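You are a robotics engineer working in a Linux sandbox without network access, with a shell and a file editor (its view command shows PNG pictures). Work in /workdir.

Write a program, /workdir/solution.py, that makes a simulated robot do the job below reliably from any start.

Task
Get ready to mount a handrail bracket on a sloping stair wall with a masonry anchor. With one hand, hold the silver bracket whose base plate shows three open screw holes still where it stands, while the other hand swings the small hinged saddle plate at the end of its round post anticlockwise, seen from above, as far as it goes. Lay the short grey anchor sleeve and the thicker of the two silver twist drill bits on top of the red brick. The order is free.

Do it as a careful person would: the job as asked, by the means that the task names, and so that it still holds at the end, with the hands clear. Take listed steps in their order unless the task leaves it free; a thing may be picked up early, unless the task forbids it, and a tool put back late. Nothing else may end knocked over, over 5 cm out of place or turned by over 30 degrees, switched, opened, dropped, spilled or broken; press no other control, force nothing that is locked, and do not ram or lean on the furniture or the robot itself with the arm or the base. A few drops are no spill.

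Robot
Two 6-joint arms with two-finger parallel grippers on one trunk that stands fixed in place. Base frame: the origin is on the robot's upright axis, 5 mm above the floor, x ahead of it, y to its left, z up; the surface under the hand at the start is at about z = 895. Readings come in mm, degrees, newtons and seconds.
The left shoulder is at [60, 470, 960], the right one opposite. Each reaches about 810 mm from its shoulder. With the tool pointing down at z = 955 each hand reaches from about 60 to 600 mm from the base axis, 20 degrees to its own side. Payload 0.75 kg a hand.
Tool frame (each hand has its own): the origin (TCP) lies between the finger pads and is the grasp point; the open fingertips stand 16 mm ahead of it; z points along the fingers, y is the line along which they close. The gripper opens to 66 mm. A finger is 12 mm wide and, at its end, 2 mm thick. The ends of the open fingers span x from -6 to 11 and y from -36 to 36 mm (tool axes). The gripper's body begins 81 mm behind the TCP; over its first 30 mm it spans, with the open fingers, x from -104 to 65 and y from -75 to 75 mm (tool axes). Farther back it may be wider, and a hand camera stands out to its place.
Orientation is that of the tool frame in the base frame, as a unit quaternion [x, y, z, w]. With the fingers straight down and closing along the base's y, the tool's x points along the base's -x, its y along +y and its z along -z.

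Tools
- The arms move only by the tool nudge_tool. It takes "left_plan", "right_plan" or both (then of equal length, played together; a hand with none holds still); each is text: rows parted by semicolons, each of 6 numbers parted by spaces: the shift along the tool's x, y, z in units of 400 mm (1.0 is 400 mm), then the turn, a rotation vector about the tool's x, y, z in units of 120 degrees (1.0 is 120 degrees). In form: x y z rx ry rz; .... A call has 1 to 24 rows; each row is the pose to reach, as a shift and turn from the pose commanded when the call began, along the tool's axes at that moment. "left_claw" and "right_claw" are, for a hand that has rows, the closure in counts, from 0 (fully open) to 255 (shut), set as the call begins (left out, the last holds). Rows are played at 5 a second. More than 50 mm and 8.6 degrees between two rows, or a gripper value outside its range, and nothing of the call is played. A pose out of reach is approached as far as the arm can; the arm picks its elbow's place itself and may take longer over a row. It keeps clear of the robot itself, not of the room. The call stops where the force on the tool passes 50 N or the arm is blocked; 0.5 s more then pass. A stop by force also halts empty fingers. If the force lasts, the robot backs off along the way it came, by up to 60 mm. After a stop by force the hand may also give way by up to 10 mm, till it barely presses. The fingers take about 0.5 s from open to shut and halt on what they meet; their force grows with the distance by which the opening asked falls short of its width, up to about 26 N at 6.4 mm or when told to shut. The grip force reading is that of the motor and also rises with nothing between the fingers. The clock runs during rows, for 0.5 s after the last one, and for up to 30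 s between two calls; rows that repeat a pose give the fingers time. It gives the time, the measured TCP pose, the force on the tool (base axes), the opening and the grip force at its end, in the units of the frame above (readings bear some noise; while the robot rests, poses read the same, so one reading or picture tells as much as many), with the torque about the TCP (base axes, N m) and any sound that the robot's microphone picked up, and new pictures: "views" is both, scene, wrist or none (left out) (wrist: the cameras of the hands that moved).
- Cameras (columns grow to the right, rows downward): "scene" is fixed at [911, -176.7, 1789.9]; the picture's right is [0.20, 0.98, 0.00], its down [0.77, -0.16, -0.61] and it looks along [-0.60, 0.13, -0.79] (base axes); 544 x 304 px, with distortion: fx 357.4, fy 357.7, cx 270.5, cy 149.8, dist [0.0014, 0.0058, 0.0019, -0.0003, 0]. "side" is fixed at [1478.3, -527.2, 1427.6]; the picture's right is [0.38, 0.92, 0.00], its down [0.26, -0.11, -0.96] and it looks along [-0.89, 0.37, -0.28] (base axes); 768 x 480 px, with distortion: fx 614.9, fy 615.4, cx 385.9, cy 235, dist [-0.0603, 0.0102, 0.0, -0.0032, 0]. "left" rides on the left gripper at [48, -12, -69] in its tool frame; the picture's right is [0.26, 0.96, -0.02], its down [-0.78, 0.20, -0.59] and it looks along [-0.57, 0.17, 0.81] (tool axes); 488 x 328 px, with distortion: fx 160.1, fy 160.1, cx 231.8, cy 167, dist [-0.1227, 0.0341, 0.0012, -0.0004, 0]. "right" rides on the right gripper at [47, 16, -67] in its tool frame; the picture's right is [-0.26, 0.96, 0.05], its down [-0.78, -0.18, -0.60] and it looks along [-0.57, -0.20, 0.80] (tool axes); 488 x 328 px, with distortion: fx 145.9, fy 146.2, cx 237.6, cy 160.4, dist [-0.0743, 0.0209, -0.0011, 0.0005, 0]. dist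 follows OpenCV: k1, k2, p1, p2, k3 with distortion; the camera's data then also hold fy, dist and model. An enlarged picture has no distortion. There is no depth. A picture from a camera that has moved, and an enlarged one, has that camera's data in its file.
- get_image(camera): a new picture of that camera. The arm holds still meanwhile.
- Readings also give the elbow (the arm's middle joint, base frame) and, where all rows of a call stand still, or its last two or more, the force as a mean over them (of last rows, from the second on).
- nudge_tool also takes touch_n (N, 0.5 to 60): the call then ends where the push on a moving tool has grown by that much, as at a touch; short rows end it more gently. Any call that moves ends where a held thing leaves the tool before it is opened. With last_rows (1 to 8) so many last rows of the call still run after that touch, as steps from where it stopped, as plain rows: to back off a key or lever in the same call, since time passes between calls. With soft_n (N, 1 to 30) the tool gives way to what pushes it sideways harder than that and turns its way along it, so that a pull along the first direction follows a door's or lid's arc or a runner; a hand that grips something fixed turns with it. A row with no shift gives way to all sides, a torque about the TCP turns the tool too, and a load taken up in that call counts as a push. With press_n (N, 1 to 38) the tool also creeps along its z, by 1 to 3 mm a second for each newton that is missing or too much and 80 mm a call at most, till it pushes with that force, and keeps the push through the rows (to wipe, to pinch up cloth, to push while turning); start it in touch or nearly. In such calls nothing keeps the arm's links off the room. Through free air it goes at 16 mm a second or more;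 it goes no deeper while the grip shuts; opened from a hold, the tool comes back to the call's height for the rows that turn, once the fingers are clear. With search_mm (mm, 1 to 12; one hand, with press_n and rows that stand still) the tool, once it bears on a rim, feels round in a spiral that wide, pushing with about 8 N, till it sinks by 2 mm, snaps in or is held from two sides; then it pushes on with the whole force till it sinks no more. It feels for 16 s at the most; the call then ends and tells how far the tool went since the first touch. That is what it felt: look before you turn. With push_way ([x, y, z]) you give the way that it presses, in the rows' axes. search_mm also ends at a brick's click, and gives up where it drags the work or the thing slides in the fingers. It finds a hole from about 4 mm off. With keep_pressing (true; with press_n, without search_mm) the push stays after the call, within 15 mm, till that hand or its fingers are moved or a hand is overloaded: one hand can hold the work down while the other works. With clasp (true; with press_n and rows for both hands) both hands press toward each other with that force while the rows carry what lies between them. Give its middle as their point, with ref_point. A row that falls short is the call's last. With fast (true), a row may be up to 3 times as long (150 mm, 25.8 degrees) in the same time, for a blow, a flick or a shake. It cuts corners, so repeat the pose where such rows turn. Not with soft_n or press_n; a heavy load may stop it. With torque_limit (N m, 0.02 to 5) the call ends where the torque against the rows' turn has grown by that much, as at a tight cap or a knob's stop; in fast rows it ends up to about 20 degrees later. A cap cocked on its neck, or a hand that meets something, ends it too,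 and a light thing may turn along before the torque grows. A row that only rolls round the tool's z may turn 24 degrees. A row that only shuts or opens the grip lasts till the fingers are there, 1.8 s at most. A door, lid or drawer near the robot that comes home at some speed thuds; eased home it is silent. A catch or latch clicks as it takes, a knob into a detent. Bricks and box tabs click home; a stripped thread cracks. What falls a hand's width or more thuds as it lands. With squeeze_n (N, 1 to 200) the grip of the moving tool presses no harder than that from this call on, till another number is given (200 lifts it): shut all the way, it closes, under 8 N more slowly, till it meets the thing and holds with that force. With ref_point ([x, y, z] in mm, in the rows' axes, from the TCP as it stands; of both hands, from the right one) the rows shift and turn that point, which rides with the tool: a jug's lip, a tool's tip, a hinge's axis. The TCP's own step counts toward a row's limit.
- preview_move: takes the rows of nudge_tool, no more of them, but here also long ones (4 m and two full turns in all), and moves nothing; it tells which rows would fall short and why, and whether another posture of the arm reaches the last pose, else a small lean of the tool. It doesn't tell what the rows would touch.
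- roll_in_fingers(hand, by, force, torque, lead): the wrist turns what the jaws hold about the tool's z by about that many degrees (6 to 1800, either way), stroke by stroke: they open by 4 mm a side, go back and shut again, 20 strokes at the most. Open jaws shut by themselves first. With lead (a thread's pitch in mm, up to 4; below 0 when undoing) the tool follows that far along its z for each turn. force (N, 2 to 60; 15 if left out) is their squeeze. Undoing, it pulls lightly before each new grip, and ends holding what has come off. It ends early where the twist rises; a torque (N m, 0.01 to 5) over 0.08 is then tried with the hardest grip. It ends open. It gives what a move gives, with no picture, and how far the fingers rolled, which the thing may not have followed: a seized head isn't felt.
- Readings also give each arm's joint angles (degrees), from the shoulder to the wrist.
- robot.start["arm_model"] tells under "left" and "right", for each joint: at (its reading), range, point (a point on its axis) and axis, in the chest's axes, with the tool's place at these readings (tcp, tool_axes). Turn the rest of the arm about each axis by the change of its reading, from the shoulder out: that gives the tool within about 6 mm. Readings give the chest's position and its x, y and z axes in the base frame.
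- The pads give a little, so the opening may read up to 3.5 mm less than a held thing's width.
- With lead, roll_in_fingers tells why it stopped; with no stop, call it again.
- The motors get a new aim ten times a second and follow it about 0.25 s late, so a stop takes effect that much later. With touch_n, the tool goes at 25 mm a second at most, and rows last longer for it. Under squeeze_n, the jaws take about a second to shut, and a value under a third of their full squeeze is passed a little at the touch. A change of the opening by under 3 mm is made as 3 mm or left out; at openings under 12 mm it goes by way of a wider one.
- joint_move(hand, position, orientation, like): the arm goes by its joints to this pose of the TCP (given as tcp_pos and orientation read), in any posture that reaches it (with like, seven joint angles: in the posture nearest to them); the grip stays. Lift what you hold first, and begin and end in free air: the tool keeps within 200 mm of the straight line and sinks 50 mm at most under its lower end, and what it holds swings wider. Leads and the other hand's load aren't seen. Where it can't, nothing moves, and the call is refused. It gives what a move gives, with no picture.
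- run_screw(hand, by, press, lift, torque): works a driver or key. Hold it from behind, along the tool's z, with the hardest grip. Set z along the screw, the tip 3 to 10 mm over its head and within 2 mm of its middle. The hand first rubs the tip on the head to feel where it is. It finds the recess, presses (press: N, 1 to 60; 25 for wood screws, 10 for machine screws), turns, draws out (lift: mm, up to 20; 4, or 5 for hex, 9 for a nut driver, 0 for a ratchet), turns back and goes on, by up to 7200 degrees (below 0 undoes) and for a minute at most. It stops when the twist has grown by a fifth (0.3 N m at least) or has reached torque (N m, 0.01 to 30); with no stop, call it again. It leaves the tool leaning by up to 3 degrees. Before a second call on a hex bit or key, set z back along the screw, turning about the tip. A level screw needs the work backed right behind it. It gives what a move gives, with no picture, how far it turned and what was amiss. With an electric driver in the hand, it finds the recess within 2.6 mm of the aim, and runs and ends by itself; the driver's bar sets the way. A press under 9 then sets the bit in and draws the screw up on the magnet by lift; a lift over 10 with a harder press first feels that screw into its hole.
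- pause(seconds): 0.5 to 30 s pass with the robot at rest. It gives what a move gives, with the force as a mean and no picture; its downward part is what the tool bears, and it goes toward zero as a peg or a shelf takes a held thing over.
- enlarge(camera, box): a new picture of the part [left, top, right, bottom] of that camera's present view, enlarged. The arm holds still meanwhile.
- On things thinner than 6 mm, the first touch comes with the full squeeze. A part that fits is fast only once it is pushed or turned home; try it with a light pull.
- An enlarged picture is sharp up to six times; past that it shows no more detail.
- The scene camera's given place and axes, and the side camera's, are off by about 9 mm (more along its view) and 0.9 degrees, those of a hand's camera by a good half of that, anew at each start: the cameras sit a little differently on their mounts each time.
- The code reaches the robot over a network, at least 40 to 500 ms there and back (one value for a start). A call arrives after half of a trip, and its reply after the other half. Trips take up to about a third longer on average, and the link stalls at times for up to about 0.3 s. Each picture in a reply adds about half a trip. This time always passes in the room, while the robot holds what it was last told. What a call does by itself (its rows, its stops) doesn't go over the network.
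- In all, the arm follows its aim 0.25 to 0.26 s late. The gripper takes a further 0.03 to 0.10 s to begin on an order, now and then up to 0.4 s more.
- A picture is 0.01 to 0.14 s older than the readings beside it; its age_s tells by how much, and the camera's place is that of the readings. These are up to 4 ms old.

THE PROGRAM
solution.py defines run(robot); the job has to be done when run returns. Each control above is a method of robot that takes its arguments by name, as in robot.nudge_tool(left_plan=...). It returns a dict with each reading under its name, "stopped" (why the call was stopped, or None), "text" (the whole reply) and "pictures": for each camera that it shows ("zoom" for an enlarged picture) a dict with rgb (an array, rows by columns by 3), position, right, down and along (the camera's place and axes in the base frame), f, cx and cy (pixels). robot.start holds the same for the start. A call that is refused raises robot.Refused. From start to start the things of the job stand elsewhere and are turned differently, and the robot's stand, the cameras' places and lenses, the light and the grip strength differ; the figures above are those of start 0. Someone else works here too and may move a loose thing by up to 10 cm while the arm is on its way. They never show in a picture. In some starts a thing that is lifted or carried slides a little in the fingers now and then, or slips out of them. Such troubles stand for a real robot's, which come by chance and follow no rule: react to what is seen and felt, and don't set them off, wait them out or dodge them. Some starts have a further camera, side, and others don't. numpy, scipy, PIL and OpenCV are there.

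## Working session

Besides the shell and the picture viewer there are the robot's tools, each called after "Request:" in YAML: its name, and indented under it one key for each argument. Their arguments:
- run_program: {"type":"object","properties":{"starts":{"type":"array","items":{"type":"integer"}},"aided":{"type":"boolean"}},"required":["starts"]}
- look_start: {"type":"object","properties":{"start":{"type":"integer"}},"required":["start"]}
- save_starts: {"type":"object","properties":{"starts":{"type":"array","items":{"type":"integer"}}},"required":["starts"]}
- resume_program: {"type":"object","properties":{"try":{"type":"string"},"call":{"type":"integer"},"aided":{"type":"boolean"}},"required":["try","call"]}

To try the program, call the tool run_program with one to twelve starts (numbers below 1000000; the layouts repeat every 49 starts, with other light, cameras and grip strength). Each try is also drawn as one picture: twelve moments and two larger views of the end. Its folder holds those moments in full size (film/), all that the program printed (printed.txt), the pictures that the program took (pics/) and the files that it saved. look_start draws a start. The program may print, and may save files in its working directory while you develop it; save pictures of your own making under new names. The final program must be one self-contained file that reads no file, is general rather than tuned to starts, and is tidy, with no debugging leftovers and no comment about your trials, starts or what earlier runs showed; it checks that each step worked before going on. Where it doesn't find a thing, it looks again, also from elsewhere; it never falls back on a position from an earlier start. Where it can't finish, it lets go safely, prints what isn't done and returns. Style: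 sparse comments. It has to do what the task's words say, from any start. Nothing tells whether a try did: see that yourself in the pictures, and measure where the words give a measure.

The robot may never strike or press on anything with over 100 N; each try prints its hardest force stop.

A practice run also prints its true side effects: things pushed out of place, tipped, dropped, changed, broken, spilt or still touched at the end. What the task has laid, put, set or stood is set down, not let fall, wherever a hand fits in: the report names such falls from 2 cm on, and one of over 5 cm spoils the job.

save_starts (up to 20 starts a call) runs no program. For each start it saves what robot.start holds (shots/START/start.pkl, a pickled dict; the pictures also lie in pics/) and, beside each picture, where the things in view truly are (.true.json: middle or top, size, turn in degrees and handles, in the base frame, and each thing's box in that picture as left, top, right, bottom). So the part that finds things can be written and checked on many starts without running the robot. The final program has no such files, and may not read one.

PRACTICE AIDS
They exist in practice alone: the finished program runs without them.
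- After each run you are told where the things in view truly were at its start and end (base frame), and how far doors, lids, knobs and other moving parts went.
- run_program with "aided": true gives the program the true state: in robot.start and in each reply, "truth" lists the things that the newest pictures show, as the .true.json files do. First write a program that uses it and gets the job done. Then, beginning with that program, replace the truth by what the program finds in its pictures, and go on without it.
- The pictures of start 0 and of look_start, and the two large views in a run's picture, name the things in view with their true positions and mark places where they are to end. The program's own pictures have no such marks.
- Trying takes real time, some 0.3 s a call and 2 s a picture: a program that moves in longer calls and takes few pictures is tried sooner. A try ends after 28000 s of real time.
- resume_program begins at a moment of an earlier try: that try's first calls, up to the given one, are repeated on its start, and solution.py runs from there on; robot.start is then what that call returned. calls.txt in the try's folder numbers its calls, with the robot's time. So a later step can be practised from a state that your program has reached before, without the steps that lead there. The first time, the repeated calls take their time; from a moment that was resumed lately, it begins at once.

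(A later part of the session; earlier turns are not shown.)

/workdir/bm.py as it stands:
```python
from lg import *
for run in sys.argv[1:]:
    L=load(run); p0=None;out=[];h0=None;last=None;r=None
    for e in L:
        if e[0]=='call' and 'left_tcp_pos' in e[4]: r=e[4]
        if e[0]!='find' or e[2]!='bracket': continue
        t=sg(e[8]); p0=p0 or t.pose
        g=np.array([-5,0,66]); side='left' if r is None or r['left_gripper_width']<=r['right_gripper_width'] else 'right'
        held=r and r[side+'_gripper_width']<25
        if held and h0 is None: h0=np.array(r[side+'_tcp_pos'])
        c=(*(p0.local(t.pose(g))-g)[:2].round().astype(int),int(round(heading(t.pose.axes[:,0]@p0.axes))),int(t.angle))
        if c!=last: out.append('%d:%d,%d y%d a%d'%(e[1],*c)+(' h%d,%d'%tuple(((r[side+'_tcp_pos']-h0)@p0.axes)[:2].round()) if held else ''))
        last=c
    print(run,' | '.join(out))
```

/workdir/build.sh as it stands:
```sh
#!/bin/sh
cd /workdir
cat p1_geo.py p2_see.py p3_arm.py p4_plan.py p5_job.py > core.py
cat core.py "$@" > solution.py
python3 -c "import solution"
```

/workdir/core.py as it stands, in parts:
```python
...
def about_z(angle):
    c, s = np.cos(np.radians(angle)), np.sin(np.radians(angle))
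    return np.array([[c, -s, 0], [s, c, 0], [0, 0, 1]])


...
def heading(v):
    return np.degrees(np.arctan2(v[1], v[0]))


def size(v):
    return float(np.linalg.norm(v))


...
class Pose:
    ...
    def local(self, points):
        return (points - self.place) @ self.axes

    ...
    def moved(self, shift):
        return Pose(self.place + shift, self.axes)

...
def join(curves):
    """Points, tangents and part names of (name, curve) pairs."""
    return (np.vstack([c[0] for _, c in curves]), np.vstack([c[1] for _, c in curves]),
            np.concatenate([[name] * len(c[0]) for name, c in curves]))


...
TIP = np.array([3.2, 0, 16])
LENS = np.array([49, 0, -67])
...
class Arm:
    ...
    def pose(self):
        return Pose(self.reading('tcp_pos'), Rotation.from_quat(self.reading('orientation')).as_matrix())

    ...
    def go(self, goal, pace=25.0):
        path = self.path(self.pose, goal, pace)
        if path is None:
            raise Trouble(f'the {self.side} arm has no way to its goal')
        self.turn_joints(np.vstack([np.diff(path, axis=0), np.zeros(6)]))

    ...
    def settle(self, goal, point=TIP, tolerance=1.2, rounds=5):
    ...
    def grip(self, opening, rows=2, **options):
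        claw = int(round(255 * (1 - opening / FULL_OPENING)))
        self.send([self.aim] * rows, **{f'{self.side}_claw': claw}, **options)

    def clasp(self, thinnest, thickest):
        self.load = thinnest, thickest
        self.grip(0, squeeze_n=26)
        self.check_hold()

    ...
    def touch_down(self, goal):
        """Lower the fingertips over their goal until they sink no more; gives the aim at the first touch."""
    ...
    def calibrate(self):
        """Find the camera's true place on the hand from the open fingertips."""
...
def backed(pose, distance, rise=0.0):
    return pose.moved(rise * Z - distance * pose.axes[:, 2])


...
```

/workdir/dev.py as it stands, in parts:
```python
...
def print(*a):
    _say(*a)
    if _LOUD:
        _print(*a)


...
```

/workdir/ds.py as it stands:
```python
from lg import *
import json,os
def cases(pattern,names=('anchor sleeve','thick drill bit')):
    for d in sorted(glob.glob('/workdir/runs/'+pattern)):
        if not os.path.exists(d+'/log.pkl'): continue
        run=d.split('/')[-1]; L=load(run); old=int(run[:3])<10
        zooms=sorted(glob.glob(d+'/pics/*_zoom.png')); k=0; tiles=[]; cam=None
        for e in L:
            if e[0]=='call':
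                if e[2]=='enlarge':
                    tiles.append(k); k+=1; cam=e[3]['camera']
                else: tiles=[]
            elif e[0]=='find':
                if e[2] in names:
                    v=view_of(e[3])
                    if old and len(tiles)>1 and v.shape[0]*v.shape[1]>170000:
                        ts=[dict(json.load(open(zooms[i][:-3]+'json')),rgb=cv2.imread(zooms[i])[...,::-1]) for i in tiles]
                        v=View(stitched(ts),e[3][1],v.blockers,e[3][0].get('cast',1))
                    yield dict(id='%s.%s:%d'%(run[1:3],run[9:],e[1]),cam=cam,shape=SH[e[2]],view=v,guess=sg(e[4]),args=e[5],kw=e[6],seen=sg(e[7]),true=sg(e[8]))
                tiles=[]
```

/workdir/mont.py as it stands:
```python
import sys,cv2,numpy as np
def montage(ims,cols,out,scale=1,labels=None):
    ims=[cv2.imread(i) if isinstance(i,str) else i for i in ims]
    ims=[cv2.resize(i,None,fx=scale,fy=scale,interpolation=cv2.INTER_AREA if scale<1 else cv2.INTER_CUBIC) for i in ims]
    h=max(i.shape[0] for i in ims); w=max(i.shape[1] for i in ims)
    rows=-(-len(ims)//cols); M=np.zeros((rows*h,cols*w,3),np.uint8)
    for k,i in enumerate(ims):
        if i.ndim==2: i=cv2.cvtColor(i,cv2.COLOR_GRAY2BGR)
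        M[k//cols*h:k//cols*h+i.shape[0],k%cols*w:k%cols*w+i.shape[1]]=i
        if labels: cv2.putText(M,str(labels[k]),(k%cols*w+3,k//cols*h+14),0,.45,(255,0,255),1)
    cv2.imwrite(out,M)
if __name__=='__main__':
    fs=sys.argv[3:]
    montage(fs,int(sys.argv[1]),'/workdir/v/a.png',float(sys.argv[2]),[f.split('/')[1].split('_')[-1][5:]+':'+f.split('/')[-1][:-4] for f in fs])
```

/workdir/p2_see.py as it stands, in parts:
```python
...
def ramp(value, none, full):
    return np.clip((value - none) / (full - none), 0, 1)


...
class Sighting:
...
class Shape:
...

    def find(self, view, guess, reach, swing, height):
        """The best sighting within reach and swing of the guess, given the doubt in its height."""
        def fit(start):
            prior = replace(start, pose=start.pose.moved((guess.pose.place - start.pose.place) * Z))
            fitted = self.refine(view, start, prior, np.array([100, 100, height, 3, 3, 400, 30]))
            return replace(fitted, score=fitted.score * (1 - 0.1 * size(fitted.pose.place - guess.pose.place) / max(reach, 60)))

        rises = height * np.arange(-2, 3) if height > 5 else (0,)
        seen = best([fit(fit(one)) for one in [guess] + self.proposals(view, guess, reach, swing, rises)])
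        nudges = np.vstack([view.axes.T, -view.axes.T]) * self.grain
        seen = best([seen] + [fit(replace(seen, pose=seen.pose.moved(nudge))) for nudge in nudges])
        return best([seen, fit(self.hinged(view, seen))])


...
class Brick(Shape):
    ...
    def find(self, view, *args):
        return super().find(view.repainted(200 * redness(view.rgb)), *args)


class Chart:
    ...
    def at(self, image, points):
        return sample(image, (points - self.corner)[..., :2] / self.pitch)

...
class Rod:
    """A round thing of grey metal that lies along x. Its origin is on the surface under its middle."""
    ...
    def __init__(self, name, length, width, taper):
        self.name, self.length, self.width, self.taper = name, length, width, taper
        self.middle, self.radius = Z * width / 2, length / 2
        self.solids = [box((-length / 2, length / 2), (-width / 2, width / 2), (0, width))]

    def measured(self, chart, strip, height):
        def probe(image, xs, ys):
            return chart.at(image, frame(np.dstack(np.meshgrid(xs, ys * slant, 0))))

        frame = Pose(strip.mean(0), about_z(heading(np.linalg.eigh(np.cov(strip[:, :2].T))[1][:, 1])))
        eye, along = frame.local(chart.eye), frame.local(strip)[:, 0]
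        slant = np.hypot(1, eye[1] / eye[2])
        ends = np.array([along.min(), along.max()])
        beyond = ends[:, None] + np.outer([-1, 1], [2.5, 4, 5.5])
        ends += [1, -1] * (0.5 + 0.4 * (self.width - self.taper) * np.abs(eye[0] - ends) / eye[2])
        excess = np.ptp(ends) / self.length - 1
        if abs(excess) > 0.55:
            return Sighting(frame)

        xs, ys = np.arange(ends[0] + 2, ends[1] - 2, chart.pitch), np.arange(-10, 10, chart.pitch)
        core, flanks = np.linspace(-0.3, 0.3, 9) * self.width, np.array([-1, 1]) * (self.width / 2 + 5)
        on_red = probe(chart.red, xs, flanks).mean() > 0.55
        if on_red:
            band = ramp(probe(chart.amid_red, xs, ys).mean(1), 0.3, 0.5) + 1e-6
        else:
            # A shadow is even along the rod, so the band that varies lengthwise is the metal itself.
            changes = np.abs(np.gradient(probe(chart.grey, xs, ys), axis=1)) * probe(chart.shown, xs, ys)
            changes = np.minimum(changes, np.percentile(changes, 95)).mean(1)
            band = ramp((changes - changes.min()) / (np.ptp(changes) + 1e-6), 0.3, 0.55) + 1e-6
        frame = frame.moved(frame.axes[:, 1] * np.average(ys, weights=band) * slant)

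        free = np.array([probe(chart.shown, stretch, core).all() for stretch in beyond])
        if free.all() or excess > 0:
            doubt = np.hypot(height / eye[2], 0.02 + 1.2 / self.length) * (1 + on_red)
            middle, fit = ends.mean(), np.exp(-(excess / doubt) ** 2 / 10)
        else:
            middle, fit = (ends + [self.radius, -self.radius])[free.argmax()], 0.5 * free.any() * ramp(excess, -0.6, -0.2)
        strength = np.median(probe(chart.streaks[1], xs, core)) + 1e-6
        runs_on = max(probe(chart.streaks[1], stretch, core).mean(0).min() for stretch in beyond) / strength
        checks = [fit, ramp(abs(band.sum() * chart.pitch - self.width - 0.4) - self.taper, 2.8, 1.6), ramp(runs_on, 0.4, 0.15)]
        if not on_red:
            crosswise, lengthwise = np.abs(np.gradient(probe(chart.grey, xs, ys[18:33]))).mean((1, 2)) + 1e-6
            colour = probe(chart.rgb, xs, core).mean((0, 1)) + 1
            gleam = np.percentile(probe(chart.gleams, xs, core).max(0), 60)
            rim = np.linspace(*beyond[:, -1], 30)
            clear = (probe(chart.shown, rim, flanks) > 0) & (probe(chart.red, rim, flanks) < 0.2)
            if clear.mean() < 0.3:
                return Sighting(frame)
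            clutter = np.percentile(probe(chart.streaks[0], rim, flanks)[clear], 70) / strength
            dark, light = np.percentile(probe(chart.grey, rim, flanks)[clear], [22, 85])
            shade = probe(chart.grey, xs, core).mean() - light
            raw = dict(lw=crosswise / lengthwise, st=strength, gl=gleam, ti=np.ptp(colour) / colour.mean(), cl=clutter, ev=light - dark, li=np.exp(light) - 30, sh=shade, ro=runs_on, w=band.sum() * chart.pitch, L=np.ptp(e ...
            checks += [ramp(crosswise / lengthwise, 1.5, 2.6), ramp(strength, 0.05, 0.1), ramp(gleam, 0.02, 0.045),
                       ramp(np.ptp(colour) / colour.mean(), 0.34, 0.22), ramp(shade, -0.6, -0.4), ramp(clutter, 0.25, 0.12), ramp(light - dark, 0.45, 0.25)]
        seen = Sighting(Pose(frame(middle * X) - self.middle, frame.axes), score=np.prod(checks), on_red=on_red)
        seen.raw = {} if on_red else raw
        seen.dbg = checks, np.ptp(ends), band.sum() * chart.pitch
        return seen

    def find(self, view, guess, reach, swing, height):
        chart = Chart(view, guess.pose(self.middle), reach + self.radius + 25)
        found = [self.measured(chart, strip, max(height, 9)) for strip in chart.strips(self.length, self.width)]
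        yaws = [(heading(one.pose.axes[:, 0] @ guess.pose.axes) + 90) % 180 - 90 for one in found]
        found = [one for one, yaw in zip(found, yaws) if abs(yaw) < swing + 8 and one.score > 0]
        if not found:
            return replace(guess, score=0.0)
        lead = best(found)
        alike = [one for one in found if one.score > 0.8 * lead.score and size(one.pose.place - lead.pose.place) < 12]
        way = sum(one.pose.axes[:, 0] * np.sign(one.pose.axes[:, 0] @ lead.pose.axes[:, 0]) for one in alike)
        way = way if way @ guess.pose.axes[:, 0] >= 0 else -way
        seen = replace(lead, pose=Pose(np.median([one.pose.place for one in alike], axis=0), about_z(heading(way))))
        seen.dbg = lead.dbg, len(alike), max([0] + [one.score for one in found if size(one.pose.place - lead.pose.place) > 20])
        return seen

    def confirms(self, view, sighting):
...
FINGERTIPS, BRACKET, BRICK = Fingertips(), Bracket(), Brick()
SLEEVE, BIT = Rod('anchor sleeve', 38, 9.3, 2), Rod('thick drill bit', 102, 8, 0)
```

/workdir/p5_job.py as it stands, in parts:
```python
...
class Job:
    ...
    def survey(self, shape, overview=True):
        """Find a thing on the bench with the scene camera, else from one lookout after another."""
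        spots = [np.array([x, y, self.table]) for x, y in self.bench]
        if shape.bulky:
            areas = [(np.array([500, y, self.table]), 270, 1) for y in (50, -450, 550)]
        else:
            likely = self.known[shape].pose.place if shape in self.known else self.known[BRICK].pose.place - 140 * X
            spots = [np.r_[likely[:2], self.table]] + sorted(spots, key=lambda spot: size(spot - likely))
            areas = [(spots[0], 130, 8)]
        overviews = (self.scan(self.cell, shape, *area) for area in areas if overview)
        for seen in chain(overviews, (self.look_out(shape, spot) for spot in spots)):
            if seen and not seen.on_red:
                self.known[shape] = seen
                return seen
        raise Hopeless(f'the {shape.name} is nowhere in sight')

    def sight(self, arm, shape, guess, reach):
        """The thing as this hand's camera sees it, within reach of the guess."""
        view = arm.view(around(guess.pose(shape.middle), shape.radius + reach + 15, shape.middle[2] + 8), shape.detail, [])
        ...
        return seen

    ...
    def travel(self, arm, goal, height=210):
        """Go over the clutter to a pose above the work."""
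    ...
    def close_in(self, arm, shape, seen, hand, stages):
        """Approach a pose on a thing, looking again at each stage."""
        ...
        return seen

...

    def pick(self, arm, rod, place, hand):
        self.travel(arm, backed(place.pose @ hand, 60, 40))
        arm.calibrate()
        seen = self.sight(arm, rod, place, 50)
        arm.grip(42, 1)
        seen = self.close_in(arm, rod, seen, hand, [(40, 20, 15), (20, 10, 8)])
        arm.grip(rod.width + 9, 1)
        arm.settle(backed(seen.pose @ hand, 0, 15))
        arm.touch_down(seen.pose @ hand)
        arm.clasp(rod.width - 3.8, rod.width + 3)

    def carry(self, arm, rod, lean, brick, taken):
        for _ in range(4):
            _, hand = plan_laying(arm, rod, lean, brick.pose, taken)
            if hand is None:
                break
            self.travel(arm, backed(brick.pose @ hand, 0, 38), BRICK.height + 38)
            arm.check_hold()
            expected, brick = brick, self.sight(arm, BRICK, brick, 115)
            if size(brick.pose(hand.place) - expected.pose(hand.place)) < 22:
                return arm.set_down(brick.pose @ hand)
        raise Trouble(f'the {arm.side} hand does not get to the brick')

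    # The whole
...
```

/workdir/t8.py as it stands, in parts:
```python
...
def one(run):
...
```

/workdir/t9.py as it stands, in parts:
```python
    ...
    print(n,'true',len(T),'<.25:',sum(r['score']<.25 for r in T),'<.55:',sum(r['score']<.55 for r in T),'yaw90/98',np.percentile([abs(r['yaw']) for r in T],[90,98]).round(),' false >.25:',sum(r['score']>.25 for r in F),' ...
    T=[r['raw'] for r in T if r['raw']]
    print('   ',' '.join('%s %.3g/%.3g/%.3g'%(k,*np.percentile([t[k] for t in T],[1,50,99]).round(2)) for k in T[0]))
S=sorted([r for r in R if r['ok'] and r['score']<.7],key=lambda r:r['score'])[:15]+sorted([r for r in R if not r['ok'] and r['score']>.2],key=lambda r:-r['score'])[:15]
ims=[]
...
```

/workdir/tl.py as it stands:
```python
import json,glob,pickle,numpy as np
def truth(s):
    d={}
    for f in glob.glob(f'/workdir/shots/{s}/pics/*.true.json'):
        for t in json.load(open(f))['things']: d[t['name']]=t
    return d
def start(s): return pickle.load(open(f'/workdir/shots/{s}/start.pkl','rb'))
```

```bash
cd /workdir && python3 - <<'E'
s=open('p2_see.py').read()
a=s.index("    def measured(self, chart, strip, height):"); b=s.index("    def find(self, view, guess, reach, swing, height):\n        chart")
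new='''    def measured(self, chart, strip, height):
        """A strip as a sighting of this rod, scored by its length, its width and its look."""
        def probe(image, xs, ys):
            return chart.at(image, frame(np.dstack(np.meshgrid(xs, ys * slant, 0))))

        frame = Pose(strip.mean(0), about_z(heading(np.linalg.eigh(np.cov(strip[:, :2].T))[1][:, 1])))
        eye, along = frame.local(chart.eye), frame.local(strip)[:, 0]
        slant = np.hypot(1, eye[1] / eye[2])
        ends = np.array([along.min(), along.max()])
        beyond = ends[:, None] + np.outer([-1, 1], [2.5, 4, 5.5])
        ends += [1, -1] * (0.5 + 0.4 * (self.width - self.taper) * np.abs(eye[0] - ends) / eye[2])
        excess = np.ptp(ends) / self.length - 1
        if abs(excess) > 0.55:
            return Sighting(frame)

        xs, ys = np.arange(ends[0] + 2, ends[1] - 2, chart.pitch), np.arange(-10, 10, chart.pitch)
        on_red = probe(chart.red, xs, self.flanks).mean() > 0.55
        band = self.band(chart, probe, xs, ys, on_red) + 1e-6
        frame = frame.moved(frame.axes[:, 1] * np.average(ys, weights=band) * slant)

        free = np.array([probe(chart.shown, stretch, self.core).all() for stretch in beyond])
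        if free.all() or excess > 0:
            doubt = np.hypot(height / eye[2], 0.02 + 0.8 / self.length) * (1 + on_red)
            middle, length_fit = ends.mean(), np.exp(-(excess / doubt) ** 2 / 10)
        else:
            middle = (ends + [self.radius, -self.radius])[free.argmax()]
            length_fit = 0.5 * free.any() * ramp(excess, -0.6, -0.2)
        width_fit = ramp(abs(band.sum() * chart.pitch - self.width - 0.4 + 1.2 * on_red) - self.taper, 2.8, 1.6)
        strength = np.median(probe(chart.streaks[1], xs, self.core)) + 1e-6
        runs_on = max(probe(chart.streaks[1], stretch, self.core).mean(0).min() for stretch in beyond) / strength
        look = 1 if on_red else self.look(chart, probe, xs, strength)
        score = length_fit * width_fit * ramp(runs_on, 0.4, 0.15) * look
        return Sighting(Pose(frame(middle * X) - self.middle, frame.axes), score=score, on_red=on_red)

    @staticmethod
    def band(chart, probe, xs, ys, on_red):
        """Where the metal is across a strip; unlike its shadow, it varies lengthwise."""
        if on_red:
            return ramp(probe(chart.amid_red, xs, ys).mean(1), 0.3, 0.5)
        changes = np.abs(np.gradient(probe(chart.grey, xs, ys), axis=1)) * probe(chart.shown, xs, ys)
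        changes = np.minimum(changes, np.percentile(changes, 95)).mean(1)
        return ramp((changes - changes.min()) / (np.ptp(changes) + 1e-6), 0.3, 0.55)

    def look(self, chart, probe, xs, strength):
        """How much a strip looks like grey, gleaming metal on the plain, light bench: 0 to 1."""
        rim = np.linspace(xs[0] - 9, xs[-1] + 9, 30)
        clear = (probe(chart.shown, rim, self.flanks) > 0) & (probe(chart.red, rim, self.flanks) < 0.2)
        if clear.mean() < 0.3:
            return 0.0
        clutter = np.percentile(probe(chart.streaks[0], rim, self.flanks)[clear], 70) / strength
        dark, light = np.percentile(probe(chart.grey, rim, self.flanks)[clear], [22, 85])
        crosswise, lengthwise = np.abs(np.gradient(probe(chart.grey, xs, np.arange(-7, 8) * chart.pitch))).mean((1, 2))
        grain = crosswise / (lengthwise + 1e-6)
        colour = probe(chart.rgb, xs, self.core).mean((0, 1)) + 1
        gleam = np.percentile(probe(chart.gleams, xs, self.core).max(0), 60)
        shade = probe(chart.grey, xs, self.core).mean() - light
        return np.prod([ramp(grain, 1.5, 2.6), ramp(grain, 11, 8), ramp(strength, 0.05, 0.1), ramp(gleam, 0.02, 0.045),
                        ramp(np.ptp(colour) / colour.mean(), 0.34, 0.22), ramp(shade, -0.6, -0.4),
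                        ramp(clutter, 0.25, 0.12), ramp(light - dark, 0.45, 0.25), ramp(np.exp(light) - 30, 115, 155)])

'''
s=s[:a]+new+s[b:]
s=s.replace('''        seen = replace(lead, pose=Pose(np.median([one.pose.place for one in alike], axis=0), about_z(heading(way))))
        seen.dbg = lead.dbg, len(alike), max([0] + [one.score for one in found if size(one.pose.place - lead.pose.place) > 20])
        return seen
''','''        return replace(lead, pose=Pose(np.median([one.pose.place for one in alike], axis=0), about_z(heading(way))))
''')
s=s.replace('''        self.middle, self.radius = Z * width / 2, length / 2
''','''        self.middle, self.radius = Z * width / 2, length / 2
        self.core, self.flanks = np.linspace(-0.3, 0.3, 9) * width, np.array([-1, 1]) * (width / 2 + 5)
''')
s=s.replace("Rod('anchor sleeve', 38, 9.3, 2)","Rod('anchor sleeve', 38, 9.8, 2)")
open('p2_see.py','w').write(s)
t=open('t9.py').read()
t=t.replace("""    T=[r['raw'] for r in T if r['raw']]
    print('   ',' '.join('%s %.3g/%.3g/%.3g'%(k,*np.percentile([t[k] for t in T],[1,50,99]).round(2)) for k in T[0]))
""","")
open('t9.py','w').write(t)
E
./build.sh dev.py && OMP_NUM_THREADS=1 python3 t8.py '009*' '010*' && python3 t9.py
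```

```text
a true 56 <.25: 6 <.55: 8 yaw90/98 [ 9. 15.]  false >.25: 11 >.55: 1
t true 56 <.25: 0 <.55: 1 yaw90/98 [3. 5.]  false >.25: 1 >.55: 0
```

View /workdir/v/a.png

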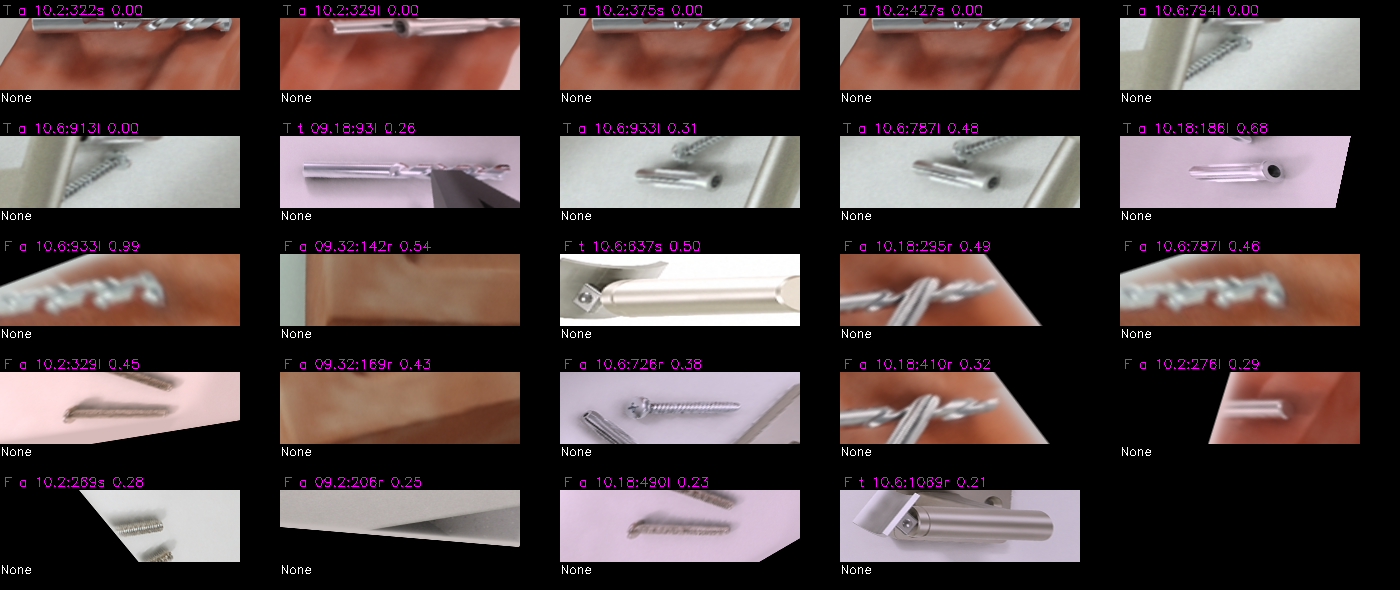

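```bash
cd /workdir && python3 - <<'E'
s=open('p5_job.py').read()
a=s.index("    def pick(self, arm, rod, place, hand):"); b=s.index("    def carry(")
s=s[:a]+'''    def pick(self, arm, rod, place, hand):
        self.travel(arm, backed(place.pose @ hand, 60, 40))
        arm.calibrate()
        seen = self.sight(arm, rod, place, 50)
        seen, rise = self.straddle(arm, rod, seen, hand, [(40, 20, 15), (20, 10, 8)])
        # A wrong guess of the bench's height has shifted the rod along the line of sight.
        gaze = backed(hand, 20, 10)(LENS)
        if abs(rise) * size(gaze[:2] / [2 + rod.length / 16, 2]) > gaze[2]:
            arm.go(backed(arm.pose, 0, 20), 10)
            self.straddle(arm, rod, replace(seen, pose=seen.pose.moved(rise * Z)), hand, [(20, 10, 15)])
        arm.clasp(rod.width - 4, rod.width + 3)

    def straddle(self, arm, rod, seen, hand, stages):
        """Set the fingertips down on both sides of a rod; gives the rod and how much higher the bench is than thought."""
        arm.grip(42, 1)
        seen = self.close_in(arm, rod, seen, hand, stages)
        goal = seen.pose @ hand
        arm.grip(rod.width + 9, 1)
        arm.settle(backed(goal, 0, 15))
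        arm.touch_down(goal)
        return seen, (arm.pose(TIP) - goal(TIP))[2] - arm.opening / 2 * abs(goal.axes[2, 1])

'''+s[b:]
s=s.replace('''            likely = self.known[shape].pose.place if shape in self.known else self.known[BRICK].pose.place - 140 * X
            spots = [np.r_[likely[:2], self.table]] + sorted(spots, key=lambda spot: size(spot - likely))
            areas = [(spots[0], 130, 8)]
''','''            likely = [self.known[BRICK].pose.place - 140 * X] + self.dropped.get(shape, [])
            likely = [np.r_[place[:2], self.table] for place in likely]
            spots = likely + sorted(spots, key=lambda spot: size(spot - likely[-1]))
            areas = [(place, 130, 8) for place in likely]
''')
open('p5_job.py','w').write(s)
E
grep -n "carried\|known\[rod\]" p5_job.py
```

```text
13:        self.carried, self.laid = set(), {}
170:        if not (seen and seen.on_red) and size(self.known[rod].pose.place - top) < BRICK.radius:
183:        self.carried.add(rod)
191:            self.known[rod] = Sighting(Pose(arm.pose(TIP)))
245:        for rod in self.carried:
```

```bash
cd /workdir && python3 - <<'E'
s=open('p5_job.py').read()
s=s.replace("self.carried, self.laid = set(), {}","self.left_at, self.laid = {}, {}")
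s=s.replace('''            likely = [self.known[BRICK].pose.place - 140 * X] + self.dropped.get(shape, [])
''','''            likely = [self.known[BRICK].pose.place - 140 * X] + ([self.left_at[shape]] if shape in self.left_at else [])
''')
s=s.replace("size(self.known[rod].pose.place - top) < BRICK.radius","size(self.left_at[rod] - top) < BRICK.radius")
s=s.replace("        self.carried.add(rod)\n","")
s=s.replace("self.known[rod] = Sighting(Pose(arm.pose(TIP)))","self.left_at[rod] = arm.pose(TIP)")
s=s.replace("for rod in self.carried:","for rod in self.left_at:")
open('p5_job.py','w').write(s)
E
./build.sh dev.py
```

```text
(no output)
```

Request:
run_program:
  starts: [2,18,6]
  aided: true

```text
start 2: the program ran to its end; ended at 472 s after 304 calls; force stops 0; side effects: bracket was pushed out of place; picture: runs/011_start2/film.png
truly, at the start (base frame, mm): bare handrail bracket middle [299.0, 107.0, 939.0], turned 160.0 degrees; bracket saddle middle [277.0, 45.0, 968.0], turned to -0.0 degrees (shut -40.0, open 40.0); lead anchor middle [467.0, 244.0, 907.0], turned -118.0 degrees; brick middle [615.0, 229.0, 935.0], turned 91.0 degrees; thick masonry bit middle [495.0, 217.0, 906.0], turned -34.0 degrees; drill speed slider middle [449.0, -406.0, 1145.0], slid to 0.0 (shut 0.0, open 12.0); hammer drill middle [454.0, -400.0, 1043.0], turned 146.0 degrees; drill direction switch middle [462.0, -387.0, 1083.0], slid to -0.0 (shut -5.0, open 5.0); drill trigger middle [472.0, -372.0, 1065.0], slid to -0.0 (shut 0.0, open 8.0); drill mode collar middle [485.0, -352.0, 1112.0], turned to 45.0 degrees (shut 0.0, open 90.0); drill chuck middle [504.0, -324.0, 1112.0], turned to 0.0 degrees (shut 0.0, open 150.0); safety goggles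 middle [397.0, -601.0, 936.0], turned 104.0 degrees; pointed pan-head screw middle [463.0, 290.0, 907.0], turned 24.0 degrees; battery pack middle [466.0, -381.0, 927.0], turned 146.0 degrees; pack release button middle [499.0, -332.0, 922.0], turned to -0.0 degrees (shut 0.0, open 12.0); covered handrail bracket middle [632.0, -580.0, 939.0], turned -161.0 degrees
truly, at the end (base frame, mm): bare handrail bracket middle [273.0, 134.0, 939.0], turned -153.0 degrees; bracket saddle middle [306.0, 77.0, 968.0], turned to 40.0 degrees (shut -40.0, open 40.0); lead anchor middle [611.0, 267.0, 972.0], turned -121.0 degrees; brick middle [615.0, 229.0, 935.0], turned 91.0 degrees; thick masonry bit middle [625.0, 219.0, 971.0], turned -120.0 degrees; drill speed slider middle [449.0, -406.0, 1145.0], slid to 0.0 (shut 0.0, open 12.0); hammer drill middle [454.0, -400.0, 1043.0], turned 146.0 degrees; drill direction switch middle [462.0, -387.0, 1083.0], slid to -0.0 (shut -5.0, open 5.0); drill mode collar middle [485.0, -352.0, 1112.0], turned to 45.0 degrees (shut 0.0, open 90.0); drill trigger middle [472.0, -372.0, 1065.0], slid to -0.0 (shut 0.0, open 8.0); drill chuck middle [504.0, -324.0, 1112.0], turned to 0.0 degrees (shut 0.0, open 150.0); battery pack middle [466.0, -381.0, 927.0], turned 146.0 degrees; pack release button middle [499.0, -332.0, 922.0], turned to -0.0 degrees (shut 0.0, open 12.0); pointed pan-head screw middle [463.0, 290.0, 907.0], turned 24.0 degrees; safety goggles middle [397.0, -601.0, 936.0], turned 104.0 degrees; thin masonry bit middle [525.0, -189.0, 905.0], turned -65.0 degrees
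truly, parts that move: bracket saddle turns from -40 (shut) to 40 (open) degrees: -0 at the start, -39.8 to 40 on the way, 40 at the end; drill speed slider slides from 0 (shut) to 12 (open) mm: 0 at the start, 0 to 0 on the way, 0 at the end; drill direction switch slides from -5 (shut) to 5 (open) mm: -0 at the start, -0 to -0 on the way, -0 at the end; drill trigger slides from 0 (shut) to 8 (open) mm: -0 at the start, -0 to -0 on the way, -0 at the end; drill mode collar turns from 0 (shut) to 90 (open) degrees: 45 at the start, 45 to 45 on the way, 45 at the end; drill chuck turns from 0 (shut) to 150 (open) degrees: 0 at the start, 0 to 0 on the way, 0 at the end; pack release button turns from 0 (shut) to 12 (open) degrees: -0 at the start, -0 to -0 on the way, -0 at the end
bracket: a move fell short: stopped in row 16 (right hand): the held thing left the tool; the commanded pose is now the measured one
bracket: a move fell short: stopped in row 12 (right hand): the held thing left the tool; the commanded pose is now the measured one

start 18: the program ran to its end; ended at 798 s after 358 calls; force stops 0; side effects: bracket was pushed out of place; picture: runs/011_start18/film.png
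truly, at the start (base frame, mm): bare handrail bracket middle [375.0, -18.0, 927.0], turned 137.0 degrees; bracket saddle middle [330.0, -67.0, 956.0], turned to 0.0 degrees (shut -40.0, open 40.0); lead anchor middle [479.0, 61.0, 895.0], turned -113.0 degrees; brick middle [636.0, 46.0, 923.0], turned 97.0 degrees; thick masonry bit middle [509.0, 36.0, 894.0], turned -29.0 degrees; pointed pan-head screw middle [471.0, 107.0, 895.0], turned 28.0 degrees; machine screw middle [556.0, -143.0, 894.0], turned 67.0 degrees; machine screw middle [563.0, -119.0, 894.0], turned 86.0 degrees; concrete screw middle [561.0, -246.0, 895.0], turned -68.0 degrees; concrete screw middle [562.0, -254.0, 895.0], turned -64.0 degrees; concrete screw middle [561.0, -264.0, 895.0], turned -60.0 degrees
truly, at the end (base frame, mm): bare handrail bracket middle [376.0, 4.0, 908.0], turned -55.0 degrees; bracket saddle middle [338.0, -57.0, 904.0], turned to -23.0 degrees (shut -40.0, open 40.0); lead anchor middle [641.0, 48.0, 960.0], turned 117.0 degrees; brick middle [637.0, 46.0, 923.0], turned 97.0 degrees; thick masonry bit middle [559.0, 8.0, 894.0], turned -25.0 degrees; drill chuck middle [530.0, -502.0, 1100.0], turned to 0.0 degrees (shut 0.0, open 150.0); drill mode collar middle [518.0, -532.0, 1100.0], turned to 45.0 degrees (shut 0.0, open 90.0); drill speed slider middle [492.0, -592.0, 1133.0], slid to 0.0 (shut 0.0, open 12.0); drill direction switch middle [501.0, -571.0, 1071.0], slid to -0.0 (shut -5.0, open 5.0); drill trigger middle [508.0, -554.0, 1053.0], slid to -0.0 (shut 0.0, open 8.0); blow-out pump middle [359.0, 506.0, 911.0], turned -175.0 degrees; hammer drill middle [495.0, -585.0, 1031.0], turned 157.0 degrees; concrete screw middle [561.0, -264.0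, 895.0], turned -60.0 degrees
truly, parts that move: bracket saddle turns from -40 (shut) to 40 (open) degrees: 0 at the start, -40 to 16.6 on the way, -23 at the end; drill chuck turns from 0 (shut) to 150 (open) degrees: 0 at the start, 0 to 0 on the way, 0 at the end; drill mode collar turns from 0 (shut) to 90 (open) degrees: 45 at the start, 45 to 45 on the way, 45 at the end; drill trigger slides from 0 (shut) to 8 (open) mm: -0 at the start, -0 to -0 on the way, -0 at the end; pack release button turns from 0 (shut) to 12 (open) degrees: -0 at the start, -0 to -0 on the way, -0 at the end; drill direction switch slides from -5 (shut) to 5 (open) mm: -0 at the start, -0 to -0 on the way, -0 at the end; pump plunger slides from 0 (shut) to 90 (open) mm: -0 at the start, -0 to -0 on the way, -0 at the end; left wall bracket saddle turns from -40 (shut) to 40 (open) degrees: 0 at the start, 0 to 0 on the way, 0 at the end
bracket: a move fell short: stopped in row 7 (right hand): the held thing left the tool; the commanded pose is now the measured one
bracket: a move fell short: stopped in row 10 (right hand): the held thing left the tool; the commanded pose is now the measured one
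bracket: the bracket is nowhere in sight
bracket: the bracket is nowhere in sight
thick drill bit: a move fell short: stopped in row 2 (left hand): the held thing left the tool; the commanded pose is now the measured one
thick drill bit: no hand can take the thick drill bit to the brick
thick drill bit: no hand can take the thick drill bit to the brick
Not done: the saddle is not at its stop
Not done: the thick drill bit is not on the brick

start 6: the program ran to its end; ended at 1035 s after 725 calls; force stops 0; side effects: bracket was pushed out of place; picture: runs/011_start6/film.png
truly, at the start (base frame, mm): bare handrail bracket middle [354.0, -124.0, 931.0], turned 170.0 degrees; bracket saddle middle [343.0, -190.0, 960.0], turned to -0.0 degrees (shut -40.0, open 40.0); lead anchor middle [487.0, -32.0, 898.0], turned -121.0 degrees; brick middle [628.0, -57.0, 926.0], turned 100.0 degrees; thick masonry bit middle [514.0, -60.0, 898.0], turned -36.0 degrees; blow-out pump middle [423.0, 424.0, 914.0], turned 178.0 degrees; hole brush middle [535.0, 442.0, 902.0], turned 179.0 degrees; concrete screw middle [529.0, -365.0, 898.0], turned -67.0 degrees; concrete screw middle [531.0, -347.0, 898.0], turned -75.0 degrees; pump plunger middle [431.0, 642.0, 914.0], slid to -0.0 (shut 0.0, open 90.0); concrete screw middle [531.0, -356.0, 898.0], turned -71.0 degrees; thin masonry bit middle [525.0, -467.0, 896.0], turned -67.0 degrees; machine screw middle [539.0, -244.0, 897.0], turned 60.0 degrees; machine screw middle [548.0, -221.0, 897.0], turned 79.0 degrees; drill speed slider middle [425.0, -675.0, 1137.0], slid to 0.0 (shut 0.0, open 12.0); hammer drill middle [432.0, -676.0, 1034.0], turned 82.0 degrees
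truly, at the end (base frame, mm): bare handrail bracket middle [428.0, -106.0, 931.0], turned 179.0 degrees; bracket saddle middle [427.0, -172.0, 960.0], turned to -1.1 degrees (shut -40.0, open 40.0); lead anchor middle [610.0, -16.0, 964.0], turned -171.0 degrees; brick middle [628.0, -57.0, 926.0], turned 100.0 degrees; thick masonry bit middle [658.0, -31.0, 963.0], turned 8.0 degrees; blow-out pump middle [423.0, 424.0, 914.0], turned 178.0 degrees; drill speed slider middle [425.0, -675.0, 1137.0], slid to 0.0 (shut 0.0, open 12.0); hammer drill middle [432.0, -676.0, 1034.0], turned 82.0 degrees; concrete screw middle [531.0, -347.0, 898.0], turned -75.0 degrees; concrete screw middle [529.0, -365.0, 898.0], turned -67.0 degrees; concrete screw middle [531.0, -356.0, 898.0], turned -71.0 degrees; drill direction switch middle [447.0, -678.0, 1074.0], slid to -0.0 (shut -5.0, open 5.0); machine screw middle [539.0, -244.0, 897.0], turned 60.0 degrees; drill trigger middle [465.0, -680.0, 1056.0], slid to -0.0 (shut 0.0, open 8.0); drill mode collar middle [489.0, -683.0, 1104.0], turned to 45.0 degrees (shut 0.0, open 90.0); thin masonry bit middle [525.0, -467.0, 896.0], turned -67.0 degrees
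truly, parts that move: bracket saddle turns from -40 (shut) to 40 (open) degrees: -0 at the start, -1.1 to -0 on the way, -1.1 at the end; pump plunger slides from 0 (shut) to 90 (open) mm: -0 at the start, -0 to -0 on the way, -0 at the end; drill speed slider slides from 0 (shut) to 12 (open) mm: 0 at the start, 0 to 0 on the way, 0 at the end; drill direction switch slides from -5 (shut) to 5 (open) mm: -0 at the start, -0 to -0 on the way, -0 at the end; drill trigger slides from 0 (shut) to 8 (open) mm: -0 at the start, -0 to -0 on the way, -0 at the end; drill mode collar turns from 0 (shut) to 90 (open) degrees: 45 at the start, 45 to 45 on the way, 45 at the end; drill chuck turns from 0 (shut) to 150 (open) degrees: 0 at the start, 0 to 0 on the way, 0 at the end; left wall bracket saddle turns from -40 (shut) to 40 (open) degrees: -0 at the start, -0 to -0 on the way, -0 at the end
bracket: a move fell short: stopped in row 4 (right hand): the held thing left the tool; the commanded pose is now the measured one
bracket: the right arm has no way to its goal
bracket: a move fell short: stopped in row 3 (right hand): the held thing left the tool; the commanded pose is now the measured one
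bracket: the right arm has no way to its goal
bracket: the left hand does not see the bracket where it was
bracket: a move fell short: stopped in row 11 (right hand): the held thing left the tool; the commanded pose is now the measured one
anchor sleeve: the anchor sleeve is nowhere in sight
anchor sleeve: the anchor sleeve is nowhere in sight
Not done: the saddle is not at its stop
Not done: the anchor sleeve is not on the brick
```

```bash
cd /workdir && cat lg.py jt.py; for r in 2 18 6; do python3 bm.py 011_start$r | cut -c1-700; head -24 runs/011_start$r/dev.txt | cut -c1-60; done
```

```text
import pickle,sys,glob
from core import *
from mont import montage
SH={s.name:s for s in(BRACKET,BRICK,SLEEVE,BIT)}
_S={}
def solid(c):
    k=c.tobytes()
    if k not in _S: _S[k]=Solid(c)
    return _S[k]
def load(run): return pickle.load(open(glob.glob(f'/workdir/runs/{run}/log.pkl')[0],'rb'))
def view_of(k):
    p,shift,bl=k
    return View(dict(p,rgb=cv2.imdecode(p['rgb'],1)),shift,[(Pose(a,b),[solid(c) for c in cs],m) for a,b,cs,m in bl],p.get('cast',1))
def sg(p): return p and Sighting(Pose(p[0],p[1]),p[2],p[3])
def draw(view,shape,s,im=None,col=(0,255,0)):
    if im is None: im=np.ascontiguousarray(view.rgb[...,::-1]).astype(np.uint8)
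    pts=s.pose(shape.shown_outline(view,s)[0]) if shape.bulky else shape.probes(view,s.pose,np.linspace(-1,1,12),[-1,1]).reshape(-1,3)
    for u in view.project(pts): cv2.circle(im,tuple(int(round(v)) for v in u),1,col,-1)
    return im
def finds(L): return [e for e in L if e[0]=='find']
if __name__=='__main__':
    L=load(sys.argv[1]); want=[int(a) for a in sys.argv[4:]]; ims=[];lab=[]
    for e in finds(L):
        if e[1] in want or not want:
            ims.append(draw(view_of(e[3]),SH[e[2]],sg(e[7]))); lab.append('%d %.2f'%(e[1],e[7][3]))
    montage(ims,int(sys.argv[2]),'v/a.png',float(sys.argv[3]),lab)
from lg import *
from tl import start
def series(L,s,side):
    st=start(s%49) ; K=Linkage(st,side)
    out=[]; cmd=None; last=None
    for e in L:
        if e[0]=='start': st=e[1]
        if cmd is None: cmd=Pose(st[side+'_tcp_pos'],Rotation.from_quat(st[side+'_orientation']).as_matrix())
        if e[0]!='call' or e[2]!='nudge_tool': continue
        r=e[4]; m=Pose(r[side+'_tcp_pos'],Rotation.from_quat(r[side+'_orientation']).as_matrix())
        if side+'_plan' in e[3]:
            rows=e[3][side+'_plan'].split(';'); v=np.array(rows[-1].split(),float)
            cmd=cmd@Pose(v[:3]*400,turn(v[3:]*120))
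            out.append((e[1],len(rows),K.inverse(cmd),np.array(r[side+'_joint angles'])[K.used]*K.signs,cmd,m,r))
        if r['stopped']: cmd=m
    return out
if __name__=='__main__':
    np.set_printoptions(precision=1,suppress=True,linewidth=200,floatmode='fixed',sign=' ')
    L=load(sys.argv[1]); S=series(L,int(sys.argv[1].split('start')[1]),sys.argv[2])
    for a,b in zip(S,S[1:]):
        if int(sys.argv[3])<=b[0]<=int(sys.argv[4]):
            print(b[0],b[1],'da',b[2]-a[2],'dq',b[3]-a[3],'lag',b[2]-b[3],'tip',b[5](TIP)-a[5](TIP))
    print(b[3])
011_start2 9:0,0 y0 a0 | 46:-1,1 y1 a0 h-1,1 | 63:-19,-4 y5 a-39 | 87:-18,-6 y6 a-39 h-18,-5 | 102:-18,-6 y6 a-33 h-18,-5 | 104:-18,-6 y6 a-25 h-18,-5 | 106:-18,-5 y6 a-18 h-18,-5 | 120:-14,-39 y44 a-3 | 139:-15,-39 y44 a-3 h-15,-37 | 142:-15,-38 y44 a-3 h-15,-37 | 157:-17,-36 y46 a0 h-16,-35 | 159:-16,-37 y46 a8 h-16,-35 | 161:-15,-38 y45 a17 h-15,-36 | 163:-13,-38 y45 a23 h-14,-37 | 165:-13,-38 y45 a31 h-14,-37 | 167:-14,-38 y46 a37 h-15,-37 | 169:-14,-39 y46 a40 h-15,-36 | 171:-15,-38 y47 a40 h-15,-36 | 180:-14,-38 y47 a40
  5 brick   s0.89 d[ 5  2 -7] y-2 a0/0 0.4s
  9 bracket s0.72 d[11  6 -7] y-0 a2/-0 7.1s
 12 bracket s0.65 d[  8 -11   7] y2 a8/-0 1.4s
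 14 bracket s0.68 d[ 8 -8  7] y1 a1/-0 0.2s
 16 bracket s0.78 d[ 6 -6  6] y2 a0/-0 0.2s
 22 bracket s0.77 d[ 7 -5  5] y2 a1/-0 0.2s
 32 bracket s0.69 d[ 6 -8 -5] y1 a2/0 0.4s
 34 bracket s0.69 d[ 6 -7 -4] y1 a-0/0 0.3s
 37 bracket s0.75 d[ 7 -6 -4] y1 a-1/0 0.2s
 42 bracket s0.75 d[ 7 -6 -4] y1 a0/0 0.2s
 46 bracket s0.71 d[ 8 -6 -4] y1 a-0/0 0.2s
bracket: a move fell short: stopped in row 16 (right hand): 
 59 brick   s0.89 d[ 5  2 -7] y-2 a0/0 0.6s
 63 bracket s0.73 d[11  5 -7] y-0 a-41/-40 8.0s
 66 bracket s0.71 d[  9 -13   6] y1 a-38/-40 0.9s
 68 bracket s0.78 d[ 9 -9  5] y2 a-39/-40 0.3s
 71 bracket s0.79 d[ 8 -7  5] y2 a-40/-40 0.2s
 77 bracket s0.78 d[ 7 -6  5] y2 a-39/-40 0.2s
 87 bracket s0.70 d[ 2 -6 -8] y-0 a-43/-40 0.3s
 89 bracket s0.71 d[ 3 -6 -5] y1 a-43/-40 0.2s
 92 bracket s0.66 d[ 2 -6 -6] y-0 a-37/-40 0.2s
 95 bracket s0.65 d[ 1 -6 -5] y-0 a-37/-40 0.3s
102 bracket s0.63 d[ 0 -5 -4] y1 a-30/-33 0.2s
104 bracket s0.61 d[ 0 -5 -3] y1 a-25/-26 0.2s
011_start18 9:0,0 y0 a0 | 29:1,1 y-4 a0 h0,0 | 45:0,1 y-3 a5 h-1,1 | 47:0,1 y-3 a11 h-1,1 | 49:1,0 y-2 a16 h-1,1 | 66:7,5 y-5 a-40 | 83:7,4 y-5 a-40 h35,0 | 97:6,5 y-6 a-32 h34,0 | 99:6,4 y-5 a-25 h35,0 | 101:9,4 y-5 a-18 h37,-1 | 118:119,-14 y168 a-23
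  5 brick   s0.76 d[ -8 -12   5] y0 a0/0 0.5s
  9 bracket s0.66 d[ 0 -5  5] y-1 a-3/0 13.3s
 13 bracket s0.69 d[-1 -1 -3] y0 a1/0 0.7s
 15 bracket s0.71 d[-1 -1 -1] y1 a-3/0 0.2s
 18 bracket s0.74 d[-1 -1 -1] y1 a-0/0 0.2s
 20 bracket s0.72 d[-1 -1  0] y0 a0/0 0.2s
 29 bracket s0.52 d[ 12 -11  -1] y-0 a1/-0 0.3s
 31 bracket s0.58 d[15 -7 -1] y0 a0/-0 0.2s
 37 bracket s0.59 d[15 -6  0] y0 a-0/-0 0.2s
 40 bracket s0.60 d[14 -6  1] y0 a0/-0 0.3s
 45 bracket s0.56 d[17 -8 -1] y0 a5/6 0.2s
 47 bracket s0.56 d[ 16 -12  -2] y0 a11/12 0.2s
 49 bracket s0.68 d[ 14 -12  -5] y-1 a17/17 0.2s
bracket: a move fell short: stopped in row 7 (right hand): t
 62 brick   s0.76 d[ -8 -13   5] y0 a0/0 0.7s
 66 bracket s0.66 d[ 0 -5  5] y-1 a-49/-40 10.9s
 70 bracket s0.68 d[-1 -2  1] y1 a-39/-40 0.7s
 72 bracket s0.62 d[-1 -1  2] y1 a-39/-40 0.2s
 75 bracket s0.54 d[-1 -1  1] y1 a-38/-40 0.2s
 79 bracket s0.63 d[-1 -1  1] y0 a-39/-40 0.2s
 83 bracket s0.60 d[19  1 -5] y-0 a-44/-40 0.5s
 86 bracket s0.73 d[17  4 -2] y-0 a-42/-40 0.2s
 88 bracket s0.74 d[14  3  0] y-0 a-42/-40 0.2s
 92 bracket s0.78 d[13  2  1] y0 a-41/-40 0.2s
011_start6 9:0,0 y0 a0 | 42:2,-1 y-3 a0 h0,0 | 61:2,0 y-3 a0 h0,0 | 63:2,1 y-3 a0 h0,1 | 65:1,1 y-2 a0 h-1,2 | 81:0,6 y-16 a0 | 112:0,5 y-18 a0 h0,7 | 125:5,14 y-18 a0 | 161:6,15 y-23 a0 h28,7 | 165:6,15 y-22 a0 h28,8 | 167:5,14 y-19 a0 h27,8 | 169:5,13 y-17 a0 h28,8 | 171:5,12 y-16 a0 h28,8 | 175:5,13 y-17 a0 h28,8 | 199:-21,24 y-20 a0 | 232:-20,22 y-19 a0 h-20,27 | 245:-20,23 y-17 a0 h-20,27 | 247:-21,23 y-16 a0 h-20,27 | 249:-20,23 y-17 a0 h-20,27 | 251:-21,23 y-16 a0 h-20,28 | 253:-21,24 y-14 a0 h-20,28 | 255:-24,27 y-24 a0 h64,5 | 257:-25,28 y-26 a0 h-24,32 | 272:-20,34 y-28 a0 | 308:-19,37 y-30 a0 h-1,30 | 325:-21,36 y-26 a-1 h-1,32 | 327:-21,35 y-25 a0 h0,32
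  5 brick   s0.90 d[  4 -55   2] y1 a0/0 0.4s
  9 bracket s0.48 d[244  94   1] y97 a12/-0 8.8s
 13 bracket s0.44 d[-15 -66   1] y-1 a9/-0 6.2s
 15 bracket s0.43 d[-125  541    1] y82 a24/-0 2.1s
 18 bracket s0.56 d[-15 -11  11] y-1 a0/-0 14.3s
 22 bracket s0.74 d[-2 -5  2] y1 a-1/-0 0.9s
 24 bracket s0.75 d[ 1 -4  3] y2 a-2/-0 0.3s
 28 bracket s0.77 d[ 2 -1  3] y2 a-0/-0 0.2s
 32 bracket s0.78 d[ 2 -1  2] y2 a-1/-0 0.2s
 42 bracket s0.61 d[ 6 -5 -9] y-4 a6/-0 0.4s
 44 bracket s0.68 d[  4  -4 -11] y1 a-0/-0 0.3s
 47 bracket s0.76 d[ 5 -4 -9] y1 a-0/-0 0.2s
 53 bracket s0.74 d[ 5 -5 -8] y1 a-1/-0 0.2s
 61 bracket s0.68 d[ 6 -5 -8] y1 a-0/0 0.3s
 63 bracket s0.63 d[ 6 -4 -8] y2 a1/-0 0.3s
 65 bracket s0.67 d[  6  -4 -10] y1 a-1/-0 0.2s
bracket: a move fell short: stopped in row 4 (right hand): t
 77 brick   s0.90 d[  4 -55   2] y1 a0/0 0.6s
 81 bracket s0.50 d[-14 -63   1] y-1 a-0/-0 6.3s
 85 bracket s0.40 d[ 393 -544    1] y-57 a-7/-0 6.2s
 87 bracket s0.43 d[-128  541    1] y98 a24/-0 2.1s
 90 bracket s0.53 d[-12 -20   1] y2 a31/-0 15.1s
 95 bracket s0.72 d[-3 -5  4] y2 a-1/-0 1.0s
 97 bracket s0.77 d[ 0 -3  6] y2 a-2/-0 0.3s
```

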